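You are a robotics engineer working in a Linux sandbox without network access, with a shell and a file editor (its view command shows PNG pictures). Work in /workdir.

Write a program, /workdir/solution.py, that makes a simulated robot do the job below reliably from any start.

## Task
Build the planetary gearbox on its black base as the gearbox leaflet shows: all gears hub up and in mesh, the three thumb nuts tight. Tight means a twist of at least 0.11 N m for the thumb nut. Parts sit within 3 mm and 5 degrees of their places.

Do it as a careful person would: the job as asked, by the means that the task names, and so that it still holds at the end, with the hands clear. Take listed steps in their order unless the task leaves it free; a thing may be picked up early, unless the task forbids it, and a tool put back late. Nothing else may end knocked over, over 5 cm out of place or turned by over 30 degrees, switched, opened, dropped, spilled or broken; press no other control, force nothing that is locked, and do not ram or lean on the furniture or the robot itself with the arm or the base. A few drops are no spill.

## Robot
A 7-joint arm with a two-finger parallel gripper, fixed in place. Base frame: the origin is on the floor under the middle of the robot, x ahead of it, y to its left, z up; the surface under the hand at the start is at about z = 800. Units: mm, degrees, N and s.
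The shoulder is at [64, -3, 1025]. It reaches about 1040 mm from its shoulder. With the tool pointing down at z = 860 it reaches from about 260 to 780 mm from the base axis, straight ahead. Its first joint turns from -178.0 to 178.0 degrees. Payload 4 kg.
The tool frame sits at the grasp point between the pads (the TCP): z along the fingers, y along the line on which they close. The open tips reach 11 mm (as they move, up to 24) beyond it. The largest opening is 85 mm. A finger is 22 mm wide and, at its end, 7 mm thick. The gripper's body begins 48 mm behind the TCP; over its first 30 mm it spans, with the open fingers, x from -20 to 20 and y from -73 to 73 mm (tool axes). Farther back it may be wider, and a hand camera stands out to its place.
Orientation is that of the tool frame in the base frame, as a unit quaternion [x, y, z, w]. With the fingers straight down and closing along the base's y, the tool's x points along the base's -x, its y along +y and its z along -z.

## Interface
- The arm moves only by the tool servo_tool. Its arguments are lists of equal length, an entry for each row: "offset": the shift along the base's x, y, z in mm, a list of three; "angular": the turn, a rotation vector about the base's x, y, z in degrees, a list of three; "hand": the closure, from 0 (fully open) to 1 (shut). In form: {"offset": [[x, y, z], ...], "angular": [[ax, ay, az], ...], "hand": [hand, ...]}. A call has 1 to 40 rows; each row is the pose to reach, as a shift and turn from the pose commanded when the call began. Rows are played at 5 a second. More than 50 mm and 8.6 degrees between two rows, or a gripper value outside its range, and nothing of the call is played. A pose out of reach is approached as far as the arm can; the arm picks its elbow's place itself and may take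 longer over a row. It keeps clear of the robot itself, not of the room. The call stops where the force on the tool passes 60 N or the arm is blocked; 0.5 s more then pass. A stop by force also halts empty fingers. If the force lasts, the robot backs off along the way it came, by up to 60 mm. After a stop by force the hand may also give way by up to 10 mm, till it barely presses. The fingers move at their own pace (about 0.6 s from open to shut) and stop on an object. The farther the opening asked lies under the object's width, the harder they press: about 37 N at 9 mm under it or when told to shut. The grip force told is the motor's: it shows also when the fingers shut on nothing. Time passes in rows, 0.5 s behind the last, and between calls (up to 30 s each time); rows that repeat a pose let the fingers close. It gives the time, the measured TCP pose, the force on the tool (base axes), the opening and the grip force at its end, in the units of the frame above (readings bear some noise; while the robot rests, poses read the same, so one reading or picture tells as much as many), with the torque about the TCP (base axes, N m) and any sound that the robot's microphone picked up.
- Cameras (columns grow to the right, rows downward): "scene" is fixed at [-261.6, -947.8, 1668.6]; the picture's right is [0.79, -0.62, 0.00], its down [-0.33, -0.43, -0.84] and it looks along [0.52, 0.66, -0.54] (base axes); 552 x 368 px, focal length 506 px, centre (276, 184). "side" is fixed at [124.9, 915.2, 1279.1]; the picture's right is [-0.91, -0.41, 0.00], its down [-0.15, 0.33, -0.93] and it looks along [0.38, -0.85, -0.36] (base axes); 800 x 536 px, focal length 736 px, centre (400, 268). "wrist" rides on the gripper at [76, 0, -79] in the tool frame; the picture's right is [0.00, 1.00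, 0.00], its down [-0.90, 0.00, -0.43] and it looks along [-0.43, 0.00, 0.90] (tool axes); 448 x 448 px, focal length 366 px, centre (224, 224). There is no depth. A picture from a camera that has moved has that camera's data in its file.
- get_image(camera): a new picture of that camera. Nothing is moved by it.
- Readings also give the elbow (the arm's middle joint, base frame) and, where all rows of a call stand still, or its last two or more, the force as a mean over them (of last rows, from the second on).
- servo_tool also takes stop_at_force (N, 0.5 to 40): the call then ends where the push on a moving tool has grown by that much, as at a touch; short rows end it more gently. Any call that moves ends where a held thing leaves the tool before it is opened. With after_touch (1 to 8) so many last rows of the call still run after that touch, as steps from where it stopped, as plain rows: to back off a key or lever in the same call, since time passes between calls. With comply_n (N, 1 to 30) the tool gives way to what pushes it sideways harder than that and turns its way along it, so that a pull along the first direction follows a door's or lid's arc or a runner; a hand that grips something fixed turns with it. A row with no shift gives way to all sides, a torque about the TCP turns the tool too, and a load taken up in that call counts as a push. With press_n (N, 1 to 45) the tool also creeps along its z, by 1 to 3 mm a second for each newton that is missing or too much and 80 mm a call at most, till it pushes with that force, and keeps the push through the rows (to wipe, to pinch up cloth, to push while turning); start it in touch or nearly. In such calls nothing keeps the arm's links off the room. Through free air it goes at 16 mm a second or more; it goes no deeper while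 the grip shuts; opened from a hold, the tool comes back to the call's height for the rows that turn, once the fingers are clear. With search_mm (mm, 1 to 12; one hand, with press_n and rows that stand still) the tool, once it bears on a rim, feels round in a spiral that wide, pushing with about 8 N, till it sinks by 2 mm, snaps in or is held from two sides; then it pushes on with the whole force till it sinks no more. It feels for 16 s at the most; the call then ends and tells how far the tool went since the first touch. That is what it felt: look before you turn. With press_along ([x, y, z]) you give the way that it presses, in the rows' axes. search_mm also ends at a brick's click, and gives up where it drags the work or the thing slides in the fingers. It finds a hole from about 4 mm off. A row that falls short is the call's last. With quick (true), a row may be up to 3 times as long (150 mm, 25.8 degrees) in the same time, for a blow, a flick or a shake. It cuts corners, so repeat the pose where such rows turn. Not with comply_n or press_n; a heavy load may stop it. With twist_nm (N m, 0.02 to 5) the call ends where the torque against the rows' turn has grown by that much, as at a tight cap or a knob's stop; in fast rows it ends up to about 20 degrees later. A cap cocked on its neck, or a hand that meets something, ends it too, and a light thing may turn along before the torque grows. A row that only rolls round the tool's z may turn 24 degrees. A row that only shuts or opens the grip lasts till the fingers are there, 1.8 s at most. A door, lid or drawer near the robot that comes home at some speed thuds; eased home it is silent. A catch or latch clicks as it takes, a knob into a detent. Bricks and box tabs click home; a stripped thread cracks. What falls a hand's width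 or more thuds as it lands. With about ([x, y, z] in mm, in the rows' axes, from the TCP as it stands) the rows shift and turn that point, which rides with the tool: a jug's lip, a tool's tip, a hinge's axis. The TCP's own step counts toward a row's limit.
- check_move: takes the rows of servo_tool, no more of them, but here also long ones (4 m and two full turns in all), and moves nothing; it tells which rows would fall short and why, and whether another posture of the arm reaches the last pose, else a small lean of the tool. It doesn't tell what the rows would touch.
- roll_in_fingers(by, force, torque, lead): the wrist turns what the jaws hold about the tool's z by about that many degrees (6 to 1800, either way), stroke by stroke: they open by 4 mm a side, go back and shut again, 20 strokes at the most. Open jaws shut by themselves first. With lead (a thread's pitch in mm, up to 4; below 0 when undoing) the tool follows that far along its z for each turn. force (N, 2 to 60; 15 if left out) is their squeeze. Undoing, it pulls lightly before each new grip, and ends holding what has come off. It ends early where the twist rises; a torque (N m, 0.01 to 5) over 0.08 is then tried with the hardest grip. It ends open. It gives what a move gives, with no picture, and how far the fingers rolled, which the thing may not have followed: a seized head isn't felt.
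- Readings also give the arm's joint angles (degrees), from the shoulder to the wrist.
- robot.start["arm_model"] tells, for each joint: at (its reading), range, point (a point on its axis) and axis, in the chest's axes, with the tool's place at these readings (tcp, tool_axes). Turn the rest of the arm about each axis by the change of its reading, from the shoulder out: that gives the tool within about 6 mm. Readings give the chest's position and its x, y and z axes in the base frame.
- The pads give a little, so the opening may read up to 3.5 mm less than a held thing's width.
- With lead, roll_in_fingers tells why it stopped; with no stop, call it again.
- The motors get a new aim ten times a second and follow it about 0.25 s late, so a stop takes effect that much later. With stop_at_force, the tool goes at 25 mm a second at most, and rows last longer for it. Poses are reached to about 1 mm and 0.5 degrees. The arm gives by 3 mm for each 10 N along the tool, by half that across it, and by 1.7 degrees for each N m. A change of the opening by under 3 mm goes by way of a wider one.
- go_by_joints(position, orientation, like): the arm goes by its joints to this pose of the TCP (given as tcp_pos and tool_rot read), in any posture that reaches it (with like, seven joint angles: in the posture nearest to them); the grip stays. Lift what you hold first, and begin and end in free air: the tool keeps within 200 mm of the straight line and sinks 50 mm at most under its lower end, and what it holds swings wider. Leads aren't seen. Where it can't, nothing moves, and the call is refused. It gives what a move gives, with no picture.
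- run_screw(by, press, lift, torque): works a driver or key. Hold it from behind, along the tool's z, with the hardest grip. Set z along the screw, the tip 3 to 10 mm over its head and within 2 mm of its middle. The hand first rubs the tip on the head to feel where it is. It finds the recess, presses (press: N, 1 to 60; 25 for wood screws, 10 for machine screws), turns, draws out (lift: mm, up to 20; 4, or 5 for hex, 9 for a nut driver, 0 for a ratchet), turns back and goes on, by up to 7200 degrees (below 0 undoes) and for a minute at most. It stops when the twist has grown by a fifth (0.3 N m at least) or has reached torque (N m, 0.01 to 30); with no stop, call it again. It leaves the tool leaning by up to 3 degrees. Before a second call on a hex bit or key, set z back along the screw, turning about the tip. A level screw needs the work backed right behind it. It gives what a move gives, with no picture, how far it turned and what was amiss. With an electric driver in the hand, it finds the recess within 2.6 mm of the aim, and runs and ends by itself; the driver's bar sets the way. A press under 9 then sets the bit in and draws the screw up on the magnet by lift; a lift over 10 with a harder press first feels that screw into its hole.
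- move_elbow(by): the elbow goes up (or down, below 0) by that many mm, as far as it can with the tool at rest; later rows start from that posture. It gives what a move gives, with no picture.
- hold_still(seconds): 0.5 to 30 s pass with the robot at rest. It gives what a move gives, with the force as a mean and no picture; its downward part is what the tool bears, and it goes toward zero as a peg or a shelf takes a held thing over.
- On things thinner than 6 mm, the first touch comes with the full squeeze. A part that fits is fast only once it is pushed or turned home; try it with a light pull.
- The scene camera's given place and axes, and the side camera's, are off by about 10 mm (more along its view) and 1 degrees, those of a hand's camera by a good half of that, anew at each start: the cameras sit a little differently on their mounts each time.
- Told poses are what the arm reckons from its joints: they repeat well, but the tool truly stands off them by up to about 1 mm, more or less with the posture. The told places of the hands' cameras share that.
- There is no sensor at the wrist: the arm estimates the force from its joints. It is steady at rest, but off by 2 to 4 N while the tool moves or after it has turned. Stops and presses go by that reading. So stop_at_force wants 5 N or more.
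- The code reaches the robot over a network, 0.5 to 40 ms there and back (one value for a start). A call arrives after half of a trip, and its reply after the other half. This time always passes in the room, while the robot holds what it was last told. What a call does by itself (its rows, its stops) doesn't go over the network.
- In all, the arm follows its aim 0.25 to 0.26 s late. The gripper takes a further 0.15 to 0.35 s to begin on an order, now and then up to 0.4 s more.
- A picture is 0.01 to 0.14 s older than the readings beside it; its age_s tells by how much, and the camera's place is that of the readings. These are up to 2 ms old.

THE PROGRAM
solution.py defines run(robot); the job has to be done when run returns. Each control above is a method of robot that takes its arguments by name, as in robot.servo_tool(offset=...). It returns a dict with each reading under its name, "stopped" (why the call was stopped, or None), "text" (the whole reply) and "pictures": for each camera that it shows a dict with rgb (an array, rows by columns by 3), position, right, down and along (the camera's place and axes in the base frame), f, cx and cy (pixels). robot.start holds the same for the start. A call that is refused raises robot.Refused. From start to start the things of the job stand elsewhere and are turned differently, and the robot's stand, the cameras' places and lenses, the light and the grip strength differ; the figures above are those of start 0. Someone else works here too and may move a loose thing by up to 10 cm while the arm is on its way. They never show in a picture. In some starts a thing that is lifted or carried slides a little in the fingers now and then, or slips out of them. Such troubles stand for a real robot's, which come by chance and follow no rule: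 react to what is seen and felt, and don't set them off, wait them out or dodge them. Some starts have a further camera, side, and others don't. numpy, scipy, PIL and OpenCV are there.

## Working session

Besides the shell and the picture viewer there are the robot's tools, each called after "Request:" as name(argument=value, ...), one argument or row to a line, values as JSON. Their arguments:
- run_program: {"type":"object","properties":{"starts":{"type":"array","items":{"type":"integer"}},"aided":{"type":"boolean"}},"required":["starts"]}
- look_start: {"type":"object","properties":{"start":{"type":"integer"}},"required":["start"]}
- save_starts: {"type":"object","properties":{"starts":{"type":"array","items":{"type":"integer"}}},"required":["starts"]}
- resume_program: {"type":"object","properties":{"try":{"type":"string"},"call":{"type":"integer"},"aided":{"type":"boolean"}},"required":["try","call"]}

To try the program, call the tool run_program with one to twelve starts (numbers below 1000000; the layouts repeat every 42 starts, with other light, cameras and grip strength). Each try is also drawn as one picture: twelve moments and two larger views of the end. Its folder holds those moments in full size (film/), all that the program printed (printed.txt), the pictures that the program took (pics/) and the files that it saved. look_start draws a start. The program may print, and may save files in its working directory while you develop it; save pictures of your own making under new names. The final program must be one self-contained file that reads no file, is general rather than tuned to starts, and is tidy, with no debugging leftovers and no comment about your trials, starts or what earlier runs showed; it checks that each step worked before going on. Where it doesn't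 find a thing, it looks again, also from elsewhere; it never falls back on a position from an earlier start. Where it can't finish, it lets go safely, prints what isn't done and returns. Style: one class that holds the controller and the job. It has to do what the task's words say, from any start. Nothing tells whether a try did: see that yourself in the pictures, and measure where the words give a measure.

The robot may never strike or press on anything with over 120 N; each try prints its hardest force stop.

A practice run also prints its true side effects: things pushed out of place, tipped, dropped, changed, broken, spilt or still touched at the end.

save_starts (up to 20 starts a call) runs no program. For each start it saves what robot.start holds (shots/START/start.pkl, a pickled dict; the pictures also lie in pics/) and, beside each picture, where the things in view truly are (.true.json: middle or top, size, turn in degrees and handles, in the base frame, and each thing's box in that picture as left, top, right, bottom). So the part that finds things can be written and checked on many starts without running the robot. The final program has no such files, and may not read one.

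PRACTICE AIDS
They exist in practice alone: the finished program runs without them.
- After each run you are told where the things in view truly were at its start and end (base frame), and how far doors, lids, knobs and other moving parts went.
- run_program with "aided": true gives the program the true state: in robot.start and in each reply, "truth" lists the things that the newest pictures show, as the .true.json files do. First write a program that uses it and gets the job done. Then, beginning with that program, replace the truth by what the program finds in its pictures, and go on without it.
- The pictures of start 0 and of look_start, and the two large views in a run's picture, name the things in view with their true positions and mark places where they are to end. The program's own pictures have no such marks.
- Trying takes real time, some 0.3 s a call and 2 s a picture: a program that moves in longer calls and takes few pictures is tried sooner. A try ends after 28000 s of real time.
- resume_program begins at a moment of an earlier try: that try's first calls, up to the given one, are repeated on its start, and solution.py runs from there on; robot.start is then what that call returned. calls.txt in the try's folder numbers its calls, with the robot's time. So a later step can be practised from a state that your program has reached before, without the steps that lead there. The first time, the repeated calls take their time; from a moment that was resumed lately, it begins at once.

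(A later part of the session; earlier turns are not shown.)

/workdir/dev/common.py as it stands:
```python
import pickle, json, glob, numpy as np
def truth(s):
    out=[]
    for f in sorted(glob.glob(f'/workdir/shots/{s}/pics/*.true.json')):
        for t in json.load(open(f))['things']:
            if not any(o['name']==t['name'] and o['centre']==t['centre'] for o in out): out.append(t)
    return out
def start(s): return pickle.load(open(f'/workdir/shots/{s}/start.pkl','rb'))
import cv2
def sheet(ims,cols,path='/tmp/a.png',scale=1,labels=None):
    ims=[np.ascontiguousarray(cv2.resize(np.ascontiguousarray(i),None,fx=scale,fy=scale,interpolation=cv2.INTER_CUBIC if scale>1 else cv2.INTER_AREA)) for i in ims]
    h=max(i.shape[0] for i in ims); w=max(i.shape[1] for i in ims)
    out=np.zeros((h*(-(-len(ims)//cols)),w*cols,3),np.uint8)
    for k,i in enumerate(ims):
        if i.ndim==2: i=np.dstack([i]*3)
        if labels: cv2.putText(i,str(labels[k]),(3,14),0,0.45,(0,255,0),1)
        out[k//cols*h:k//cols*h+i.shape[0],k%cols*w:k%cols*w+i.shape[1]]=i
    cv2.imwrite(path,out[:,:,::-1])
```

View /tmp/a.png

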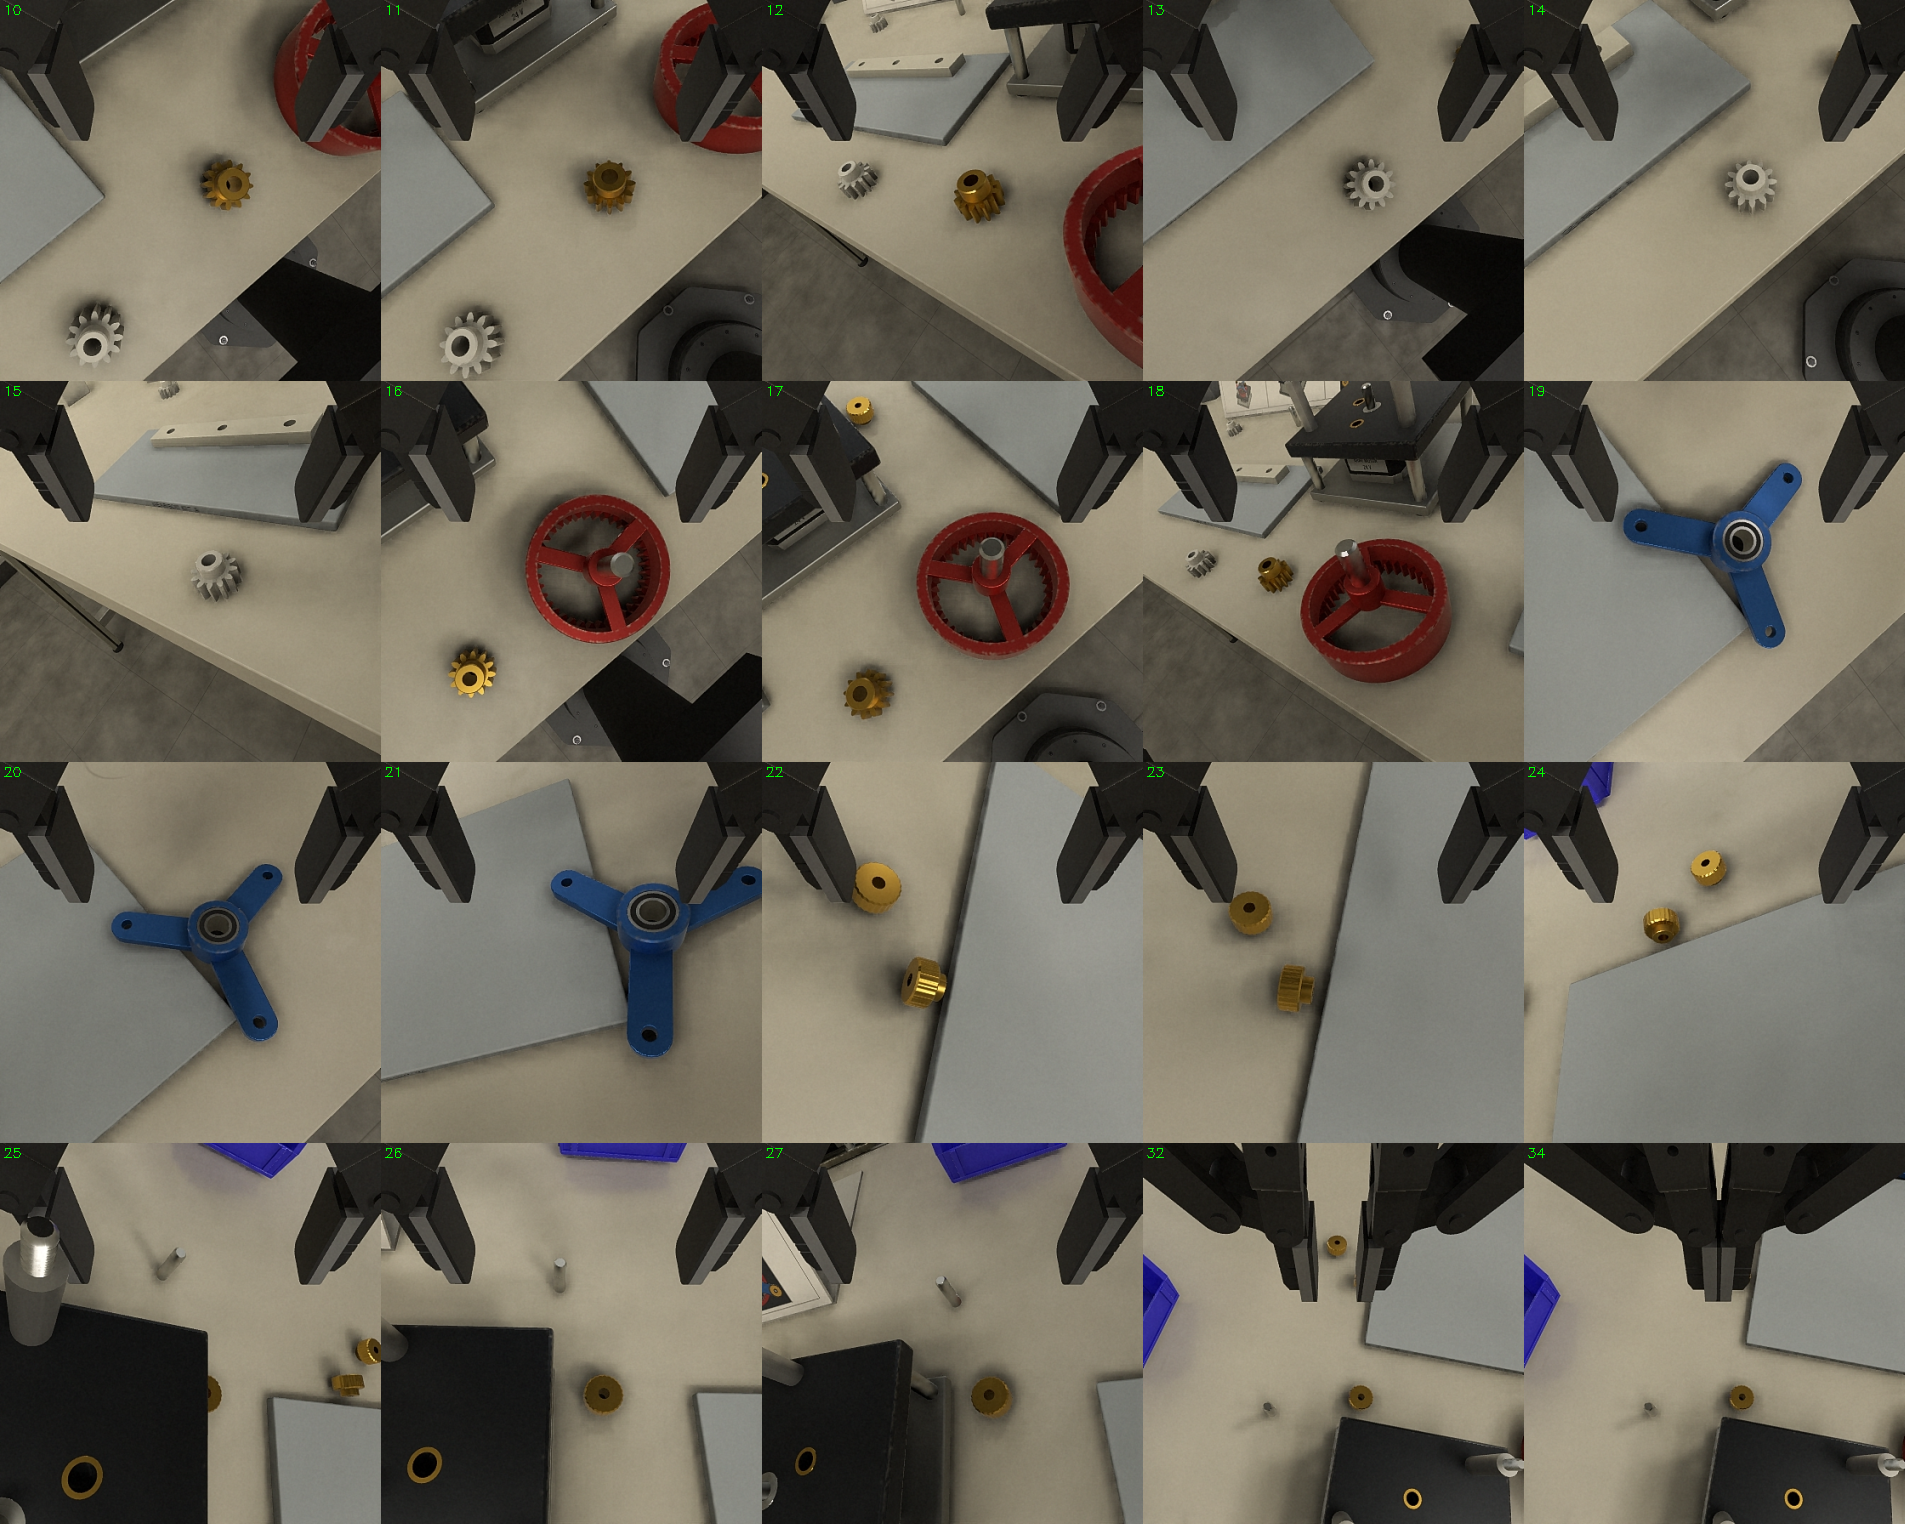

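```bash
cd /workdir/dev; cat > cal0.py <<'E'
from common import *
from scipy.spatial.transform import Rotation as Rot
from scipy.optimize import least_squares
from scipy.ndimage import map_coordinates
P=pickle.load(open('../runs/005_start0/P.pkl','rb'))
def cam(p,x):
    R=np.array([p['right'],p['down'],p['along']]).T
    R=Rot.from_matrix(R).as_matrix()
    return p['position']+R@x[:3], R@Rot.from_rotvec(x[3:6],degrees=True).as_matrix()
def proj(p,x,X):
    c,R=cam(p,x); Y=(X-c)@R; u=Y[...,:2]/Y[...,2:]
    f=p['f']
    if len(x)>6: f=f*(1+x[6]); u=u*(1+x[7]*(u**2).sum(-1,keepdims=True))
    return u*f+[p['cx']-.5,p['cy']-.5]
def rings(p):
    im=p['rgb'].astype(np.float32); y=im[...,0]+im[...,1]-2*im[...,2]
    m=((y>25)&(y>0.3*im.sum(2))).astype(np.uint8)
    cs,h=cv2.findContours(m,cv2.RETR_CCOMP,cv2.CHAIN_APPROX_NONE)
    return [cv2.fitEllipse(c)[0] for c,k in zip(cs,h[0]) if k[3]>=0 and len(c)>15]
def holes(b): 
    a=np.radians(b[3]+np.array([180,60,-60])); return np.c_[b[0]+b[4]*np.cos(a),b[1]+b[4]*np.sin(a),np.full(3,b[2])]
th=np.linspace(0,2*np.pi,48,endpoint=False); U=np.c_[np.cos(th),np.sin(th),0*th]
if __name__=='__main__':
    b=np.array([515,55,860,0,24.]); x=np.zeros(6)
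    obs=[]
    for i in range(10):
        p=P[i][1]; r=np.array(rings(p))
        for k,u in enumerate(proj(p,x,holes(b))):
            d=np.linalg.norm(r-u,axis=1)
            if d.min()<22: obs.append((i,k,r[d.argmin()]))
    def res(v,obs): return np.concatenate([proj(P[i][1],v[5:],holes(v[:5])[k])-u for i,k,u in obs])
    s=least_squares(res,np.r_[b,x],args=(obs,),loss='soft_l1'); print(len(obs),s.x.round(2),s.fun.std())
    for it in range(2):
        obs2=[]; rr=np.arange(2.5,7.6,.1); prof=[]
        for i in list(range(10))+[18,25,26,27,34]:
          for k in range(3):
            p=P[i][1]; c=holes(s.x[:5])[k].copy(); im=p['rgb'].astype(float)[...,:2].sum(2)
            u=proj(p,s.x[5:],c)
            if u.min()<20 or u.max()>428: continue
            for _ in range(3):
                uv=proj(p,s.x[5:],c+U[:,None]*rr[None,:,None]); v=map_coordinates(im,[uv[...,1],uv[...,0]],order=1)
                w=np.clip(v-(v.min(1,keepdims=True)*.7+.3*v.max(1,keepdims=True)),0,None); rad=(w*rr).sum(1)/w.sum(1)
                sol=least_squares(lambda q:U[:,:2]@q[:2]+q[2]-rad,[0,0,5],loss='cauchy',f_scale=.1); c[:2]+=sol.x[:2]
            if np.median(abs(sol.fun))<.1: obs2.append((i,k,proj(p,s.x[5:],c))); prof.append(np.median(v,0))
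        s=least_squares(res,s.x,args=(obs2,),loss='soft_l1',f_scale=.3); print(len(obs2),s.x.round(2),s.fun.std())
    s2=least_squares(res,np.r_[s.x,0,0],args=(obs2,),loss='soft_l1',f_scale=.3); print(s2.x.round(3),s2.fun.std())
    for o,r in zip(obs2,s.fun.reshape(-1,2)): print(o[0],o[1],r.round(2),end='; ')
    print(np.c_[rr,np.mean(prof,0)][::3].round(1).tolist())
    np.save('x0.npy',s.x)
    for i in (0,3,8):
        p=P[i][1]; Rt=Rot.from_quat(P[i][3]).as_matrix(); print((p['position']-P[i][2])@Rt,p['along']@Rt,p['right']@Rt)
E
python3 cal0.py; python3 -c "
from cal0 import *
v=np.load('x0.npy');x=v[5:]
def crop(i,X,half):
    p=P[i][1];u=proj(p,x,np.array(X,float)); c,R=cam(p,x); s=300/(2*half*p['f']/np.linalg.norm(X-c))
    M=np.array([[-s,0,150+s*u[0]],[0,-s,150+s*u[1]]]); return np.clip(cv2.warpAffine(p['rgb'],M,(300,300),flags=cv2.INTER_CUBIC)*1.4,0,255).astype(np.uint8)
sheet([crop(i,v[:3]+[0,0,10],22) for i in (0,2,3,7,8,9)]+[crop(i,[366,83,815],20) for i in (10,11,12,16)]+[crop(i,[348,185,815],20) for i in (10,15)],6)
"
```

```text
29 [ 5.1256e+02  5.4980e+01  8.6525e+02 -1.0600e+00  2.4120e+01  3.7000e-01
  3.7000e-01 -1.5820e+01 -6.9000e-01  4.0000e-01  8.9000e-01] 0.2905777413211718
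35 [ 5.1269e+02  5.4820e+01  8.6534e+02 -1.2000e-01  2.3990e+01  3.0000e-01
  1.8500e+00 -1.4700e+01 -2.9000e-01  3.8000e-01 -7.0000e-02] 0.320729397650079
35 [ 5.1269e+02  5.4820e+01  8.6534e+02 -1.2000e-01  2.3990e+01  2.9000e-01
  1.8600e+00 -1.4700e+01 -2.9000e-01  3.9000e-01 -8.0000e-02] 0.3214236567559654
[ 5.12662e+02  5.48150e+01  8.65346e+02 -8.70000e-02  2.41000e+01
  2.94000e-01  1.87400e+00 -1.43680e+01 -2.78000e-01  3.91000e-01
 -1.05000e-01 -6.00000e-03  1.40000e-02] 0.3182461007547157
0 0 [-0.04  0.1 ]; 0 1 [0.09 0.21]; 0 2 [-0.06  0.24]; 1 0 [0.23 0.36]; 1 1 [0.24 0.27]; 1 2 [0.21 0.36]; 2 0 [0.13 0.4 ]; 2 1 [-0.02  0.32]; 2 2 [0.01 0.37]; 3 0 [0.51 0.34]; 3 1 [0.36 0.6 ]; 3 2 [0.28 0.36]; 4 0 [-0.04 -0.61]; 4 1 [-0.07 -0.44]; 4 2 [-0.17 -0.58]; 5 0 [-0.04 -0.35]; 5 1 [-0.   -0.28]; 5 2 [-0.02 -0.24]; 6 0 [0.23 0.18]; 6 1 [0.18 0.34]; 6 2 [0.06 0.18]; 7 0 [0.25 0.05]; 7 1 [0.23 0.05]; 7 2 [0.06 0.1 ]; 8 0 [-0.37 -0.64]; 8 1 [-0.28 -0.75]; 8 2 [-0.16 -0.66]; 9 0 [-0.37 -0.41]; 9 1 [-0.4  -0.49]; 9 2 [-0.42 -0.36]; 18 0 [-0.   -0.08]; 25 2 [0.32 0.18]; 26 2 [-0.14 -0.13]; 27 2 [-0.52  0.05]; 34 2 [-0.44 -0.52]; [[2.5, 6.0], [2.8, 6.5], [3.1, 7.9], [3.4, 16.1], [3.7, 44.5], [4.0, 107.7], [4.3, 179.0], [4.6, 206.8], [4.9, 208.4], [5.2, 207.6], [5.5, 192.0], [5.8, 138.8], [6.1, 80.8], [6.4, 53.9], [6.7, 52.4], [7.0, 54.0], [7.3, 54.8]]
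[ 76.53982911   0.40191246 -78.42673668] [-4.29029819e-01 -2.97701039e-04  9.03326395e-01] [-1.04641856e-03  1.00000177e+00 -1.71746558e-04]
[ 76.08706513   0.23327902 -78.16440431] [-0.42997386  0.00110069  0.90279301] [-7.79089895e-04  1.00009639e+00 -1.69958640e-03]
[ 76.70330043   0.35300206 -78.32157489] [-0.43051905 -0.00121763  0.90263007] [3.68515328e-04 1.00006314e+00 1.44405534e-03]
```

View /tmp/a.png

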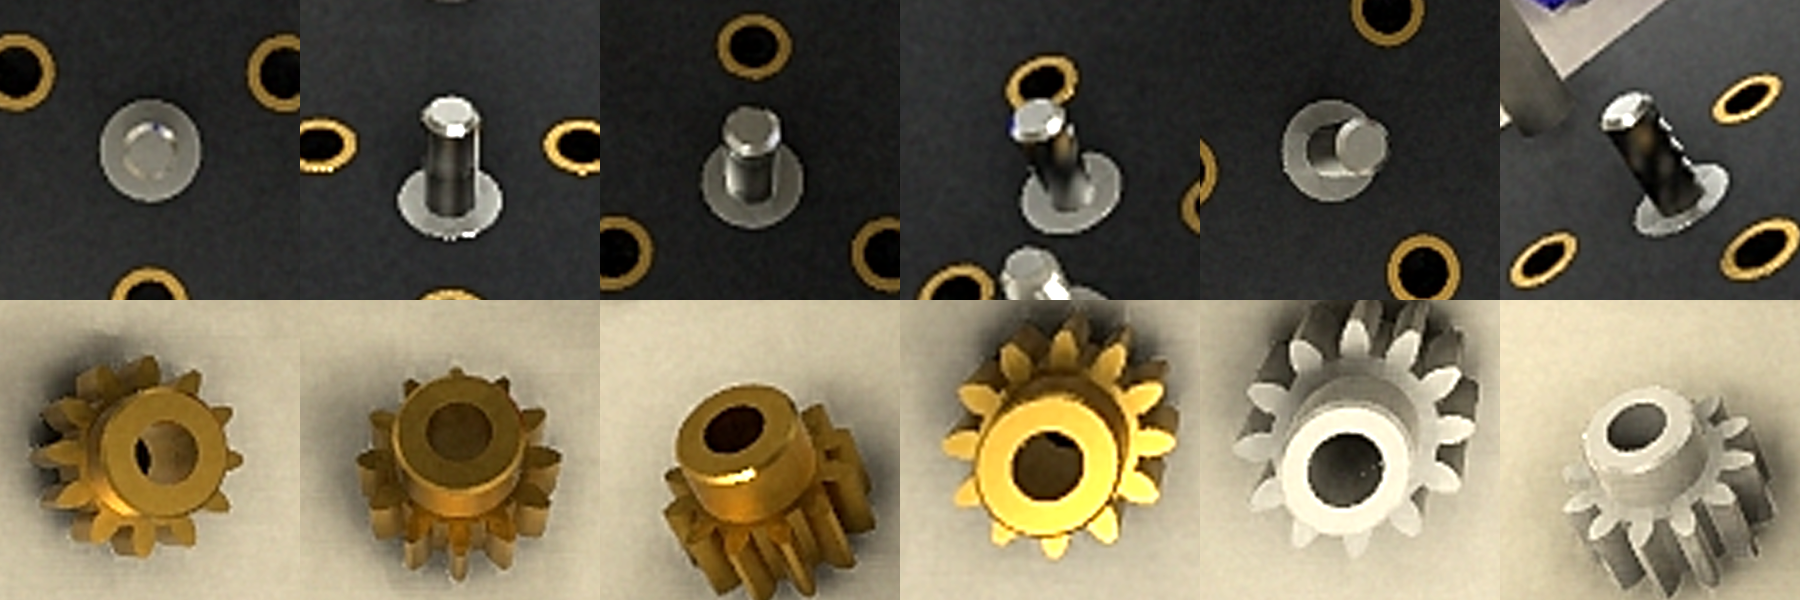

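```bash
cd /workdir/dev; cat > geo0.py <<'E'
from cal0 import *
v=np.load('x0.npy');x=v[5:]
def plane(i,O,ex,ey,half,res,grid=None,gain=1.3):
    p=P[i][1]; t=np.arange(-half,half,res)+res/2
    X=np.array(O,float)+t[None,:,None]*np.array(ex)-t[:,None,None]*np.array(ey)
    uv=proj(p,x,X).astype(np.float32)
    im=np.clip(cv2.remap(p['rgb'],uv[...,0],uv[...,1],cv2.INTER_CUBIC)*gain,0,255).astype(np.uint8)
    if grid:
        for g in np.arange(-(half//grid)*grid,half,grid):
            k=int(round((g+half)/res)); c=(255,0,255) if abs(g)<1e-6 else (0,255,255)
            if k<len(im): im[k,::3]=c; im[::3,k]=c
    return im
def circle(ids,c,r,rng=(4,2.5,1.5,1.2,1.2),fixz=False):
    q=np.r_[c,r].astype(float)
    for w in rng:
        obs=[]
        for i in ids:
            p=P[i][1]; im=p['rgb'].astype(float)
            u=proj(p,x,q[:3]+U*q[3]); t=np.roll(u,-1,0)-np.roll(u,1,0); n=np.c_[t[:,1],-t[:,0]]; n/=np.linalg.norm(n,axis=1)[:,None]
            s=np.arange(-w,w+.01,.1); S=lambda d:np.stack([map_coordinates(im[...,k],(u[:,None]+n[:,None]*(s+d)[None,:,None])[...,::-1].transpose(2,0,1),order=3) for k in range(3)],-1)
            g=np.linalg.norm(S(.5)-S(-.5),axis=2); k=g.argmax(1); ok=(k>0)&(k<len(s)-1)&(g.max(1)>8)
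            obs.append((p,u+n*s[k][:,None],n,ok))
        f=lambda z:np.r_[np.concatenate([((proj(p,x,z[:3]+U*z[3])-m)*n).sum(1)[ok] for p,m,n,ok in obs]),np.full(200,(z[2]-c[2])*5*fixz)]
        sol=least_squares(f,q,loss='cauchy',f_scale=w/4); q=sol.x
    return q.round(2),round(float(np.median(abs(sol.fun[:-200]))),2)
def section(i,c,half,res,grid):
    cp,_=cam(P[i][1],x); d=np.array(c)-cp; d[2]=0; d/=np.linalg.norm(d)
    return plane(i,c,[d[1],-d[0],0],[0,0,1],half,res,grid)
if __name__=='__main__':
    print('sun bore',circle([10,11,12,16,17],[366,83,821],4.2))
    print('sun hub',circle([10,11,12,16,17],[366,83,821],7.6,rng=(2,1.5,1,1)))
    print('planet bore',circle([10,11,13,14,15],[348,185,820],4.2))
    print('planet hub',circle([10,11,13,14,15],[348,185,820],7,rng=(2,1.5,1,1)))
    print('nut bore',circle([22,23,24],[613,-202,815],3))
    print('nut bore',circle([26,27,34,1],[562,-37,815],3))
    print('nut rim',circle([26,27,34,1],[562,-37,815],10.6))
    print('ring shaft',circle([16,17,18,0],[369,-16,868],5))
    print('ring out',circle([16,17,18],[369,-16,828],45,rng=(7,4,3,2,1.5,1)))
    print('ring in',circle([16,17,18],[369,-16,828],39,rng=(4,4,3,2,1.5,1)))
    print('washer',circle(range(10),v[:3],7.5))
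    print('shaft top',circle(range(10),v[:3]+[0,0,20],3))
    sheet([plane(10,[348,185,812],[1,0,0],[0,1,0],18,.06,5),section(15,[348,185,810],24,.08,5),section(12,[366,83,810],24,.08,5),
      plane(23,[579,-165,811],[1,0,0],[0,1,0],18,.06,5),section(18,[369,-16,830],60,.2,10,2),plane(16,[369,-16,812],[1,0,0],[0,1,0],51,.17,10,2.5)],3)
E
python3 geo0.py
```

```text
sun bore (array([365.2 ,  82.91, 820.35,   4.15]), 0.2)
sun hub (array([365.29,  82.77, 820.38,   7.98]), 0.31)
planet bore (array([347.9 , 184.87, 819.98,   4.12]), 0.3)
planet hub (array([347.71, 185.  , 819.95,   7.08]), 0.22)
nut bore (array([ 613.13, -202.67,  813.94,    3.03]), 0.23)
nut bore (array([561.83, -36.68, 814.53,   3.04]), 0.29)
nut rim (array([561.61, -36.89, 813.58,  10.5 ]), 0.38)
ring shaft (array([368.94, -16.39, 866.73,   5.27]), 0.48)
ring out (array([368.22, -16.19, 825.98,  44.8 ]), 0.24)
ring in (array([368.25, -16.22, 826.8 ,  38.01]), 0.19)
washer (array([512.68,  54.82, 865.28,   7.83]), 0.21)
shaft top (array([512.72,  54.71, 882.  ,   4.05]), 0.32)Traceback (most recent call last):
  File "/workdir/dev/geo0.py", line 43, in <module>
    plane(23,[579,-165,811],[1,0,0],[0,1,0],18,.06,5),section(18,[369,-16,830],60,.2,10,2),plane(16,[369,-16,812],[1,0,0],[0,1,0],51,.17,10,2.5)],3)
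                                                      ~~~~~~~^^^^^^^^^^^^^^^^^^^^^^^^^^^^^
TypeError: section() takes 5 positional arguments but 6 were given
```

View /tmp/a.png

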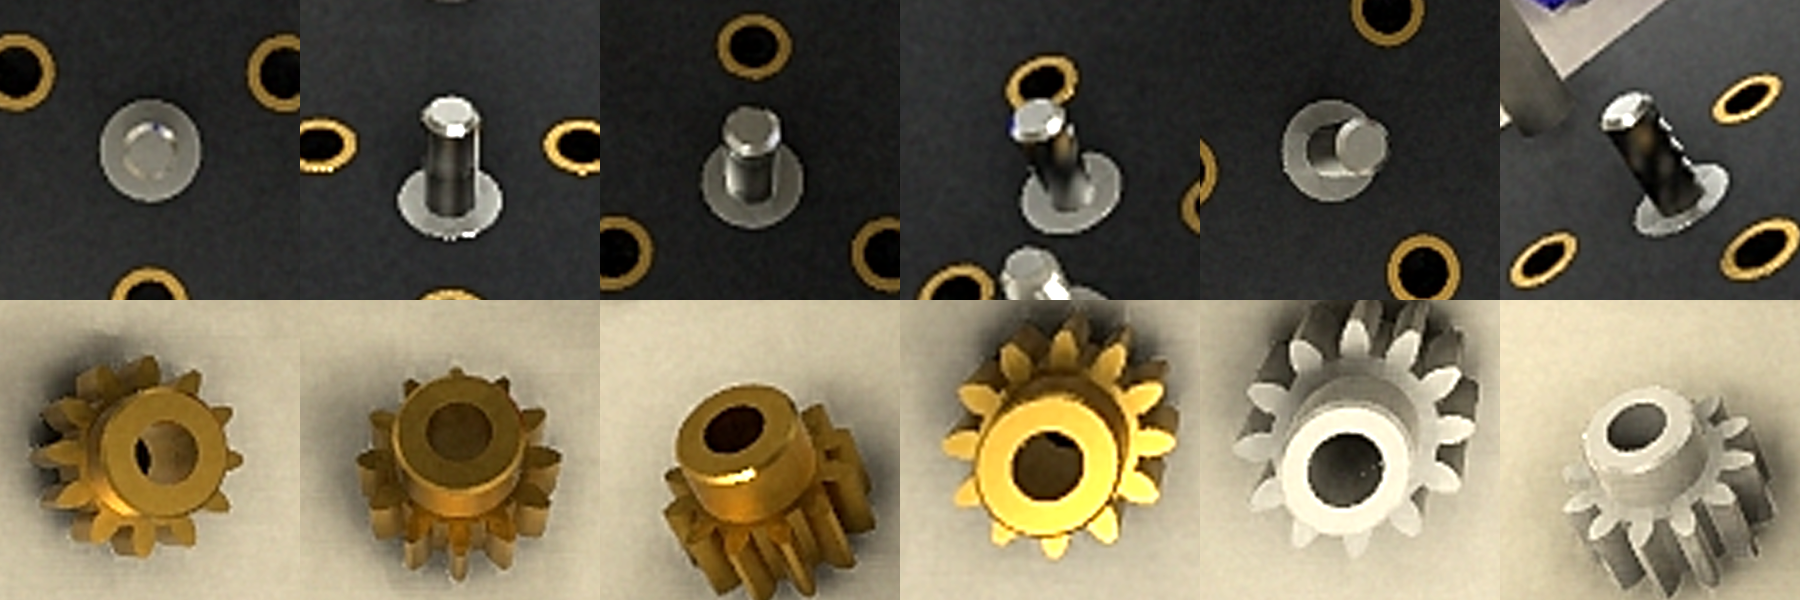

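```bash
cd /workdir/dev; sed -i 's/def section(i,c,half,res,grid):/def section(i,c,half,res,grid,gain=1.3):/; s/\[0,0,1\],half,res,grid)/[0,0,1],half,res,grid,gain)/' geo0.py; python3 -c "
from geo0 import *
X,Y=[1,0,0],[0,1,0]
for a in (0,120,240):
    c=v[:3]+56*np.array([np.cos(np.radians(a)),np.sin(np.radians(a)),0])
    print(a,[ (q[0]-np.r_[v[:3],0]).round(2) for q in (circle(range(10),c+[0,0,38],6,rng=(6,5,4,3,2,1.5,1,1)),circle(range(10),c+[0,0,55],2.6,rng=(4,3,2,1.5,1,1)))])
sheet([plane(10,[347.8,184.9,812],X,Y,15,.06,5),section(15,[347.8,184.9,810],20,.08,5),section(12,[365.2,82.9,810],20,.08,5),
      plane(23,[579,-165,811],X,Y,15,.06,5),section(18,[368.2,-16.2,830],50,.2,10,2),plane(16,[368.2,-16.2,812],X,Y,50,.2,10,2.5),section(9,v[:3]+[56,0,30],35,.14,5),plane(19,[405,-379,812],X,Y,75,.3,10,2)],4)
"
```

```text
0 [array([54.99, -0.14, 40.85,  5.98]), array([55.25, -0.4 , 53.54,  1.99])]
120 [array([-27.32,  47.6 ,  40.7 ,   6.08]), array([-27.28,  47.64,  53.6 ,   2.09])]
240 [array([-27.52, -47.48,  40.96,   6.01]), array([-27.61, -47.67,  52.89,   2.62])]
```

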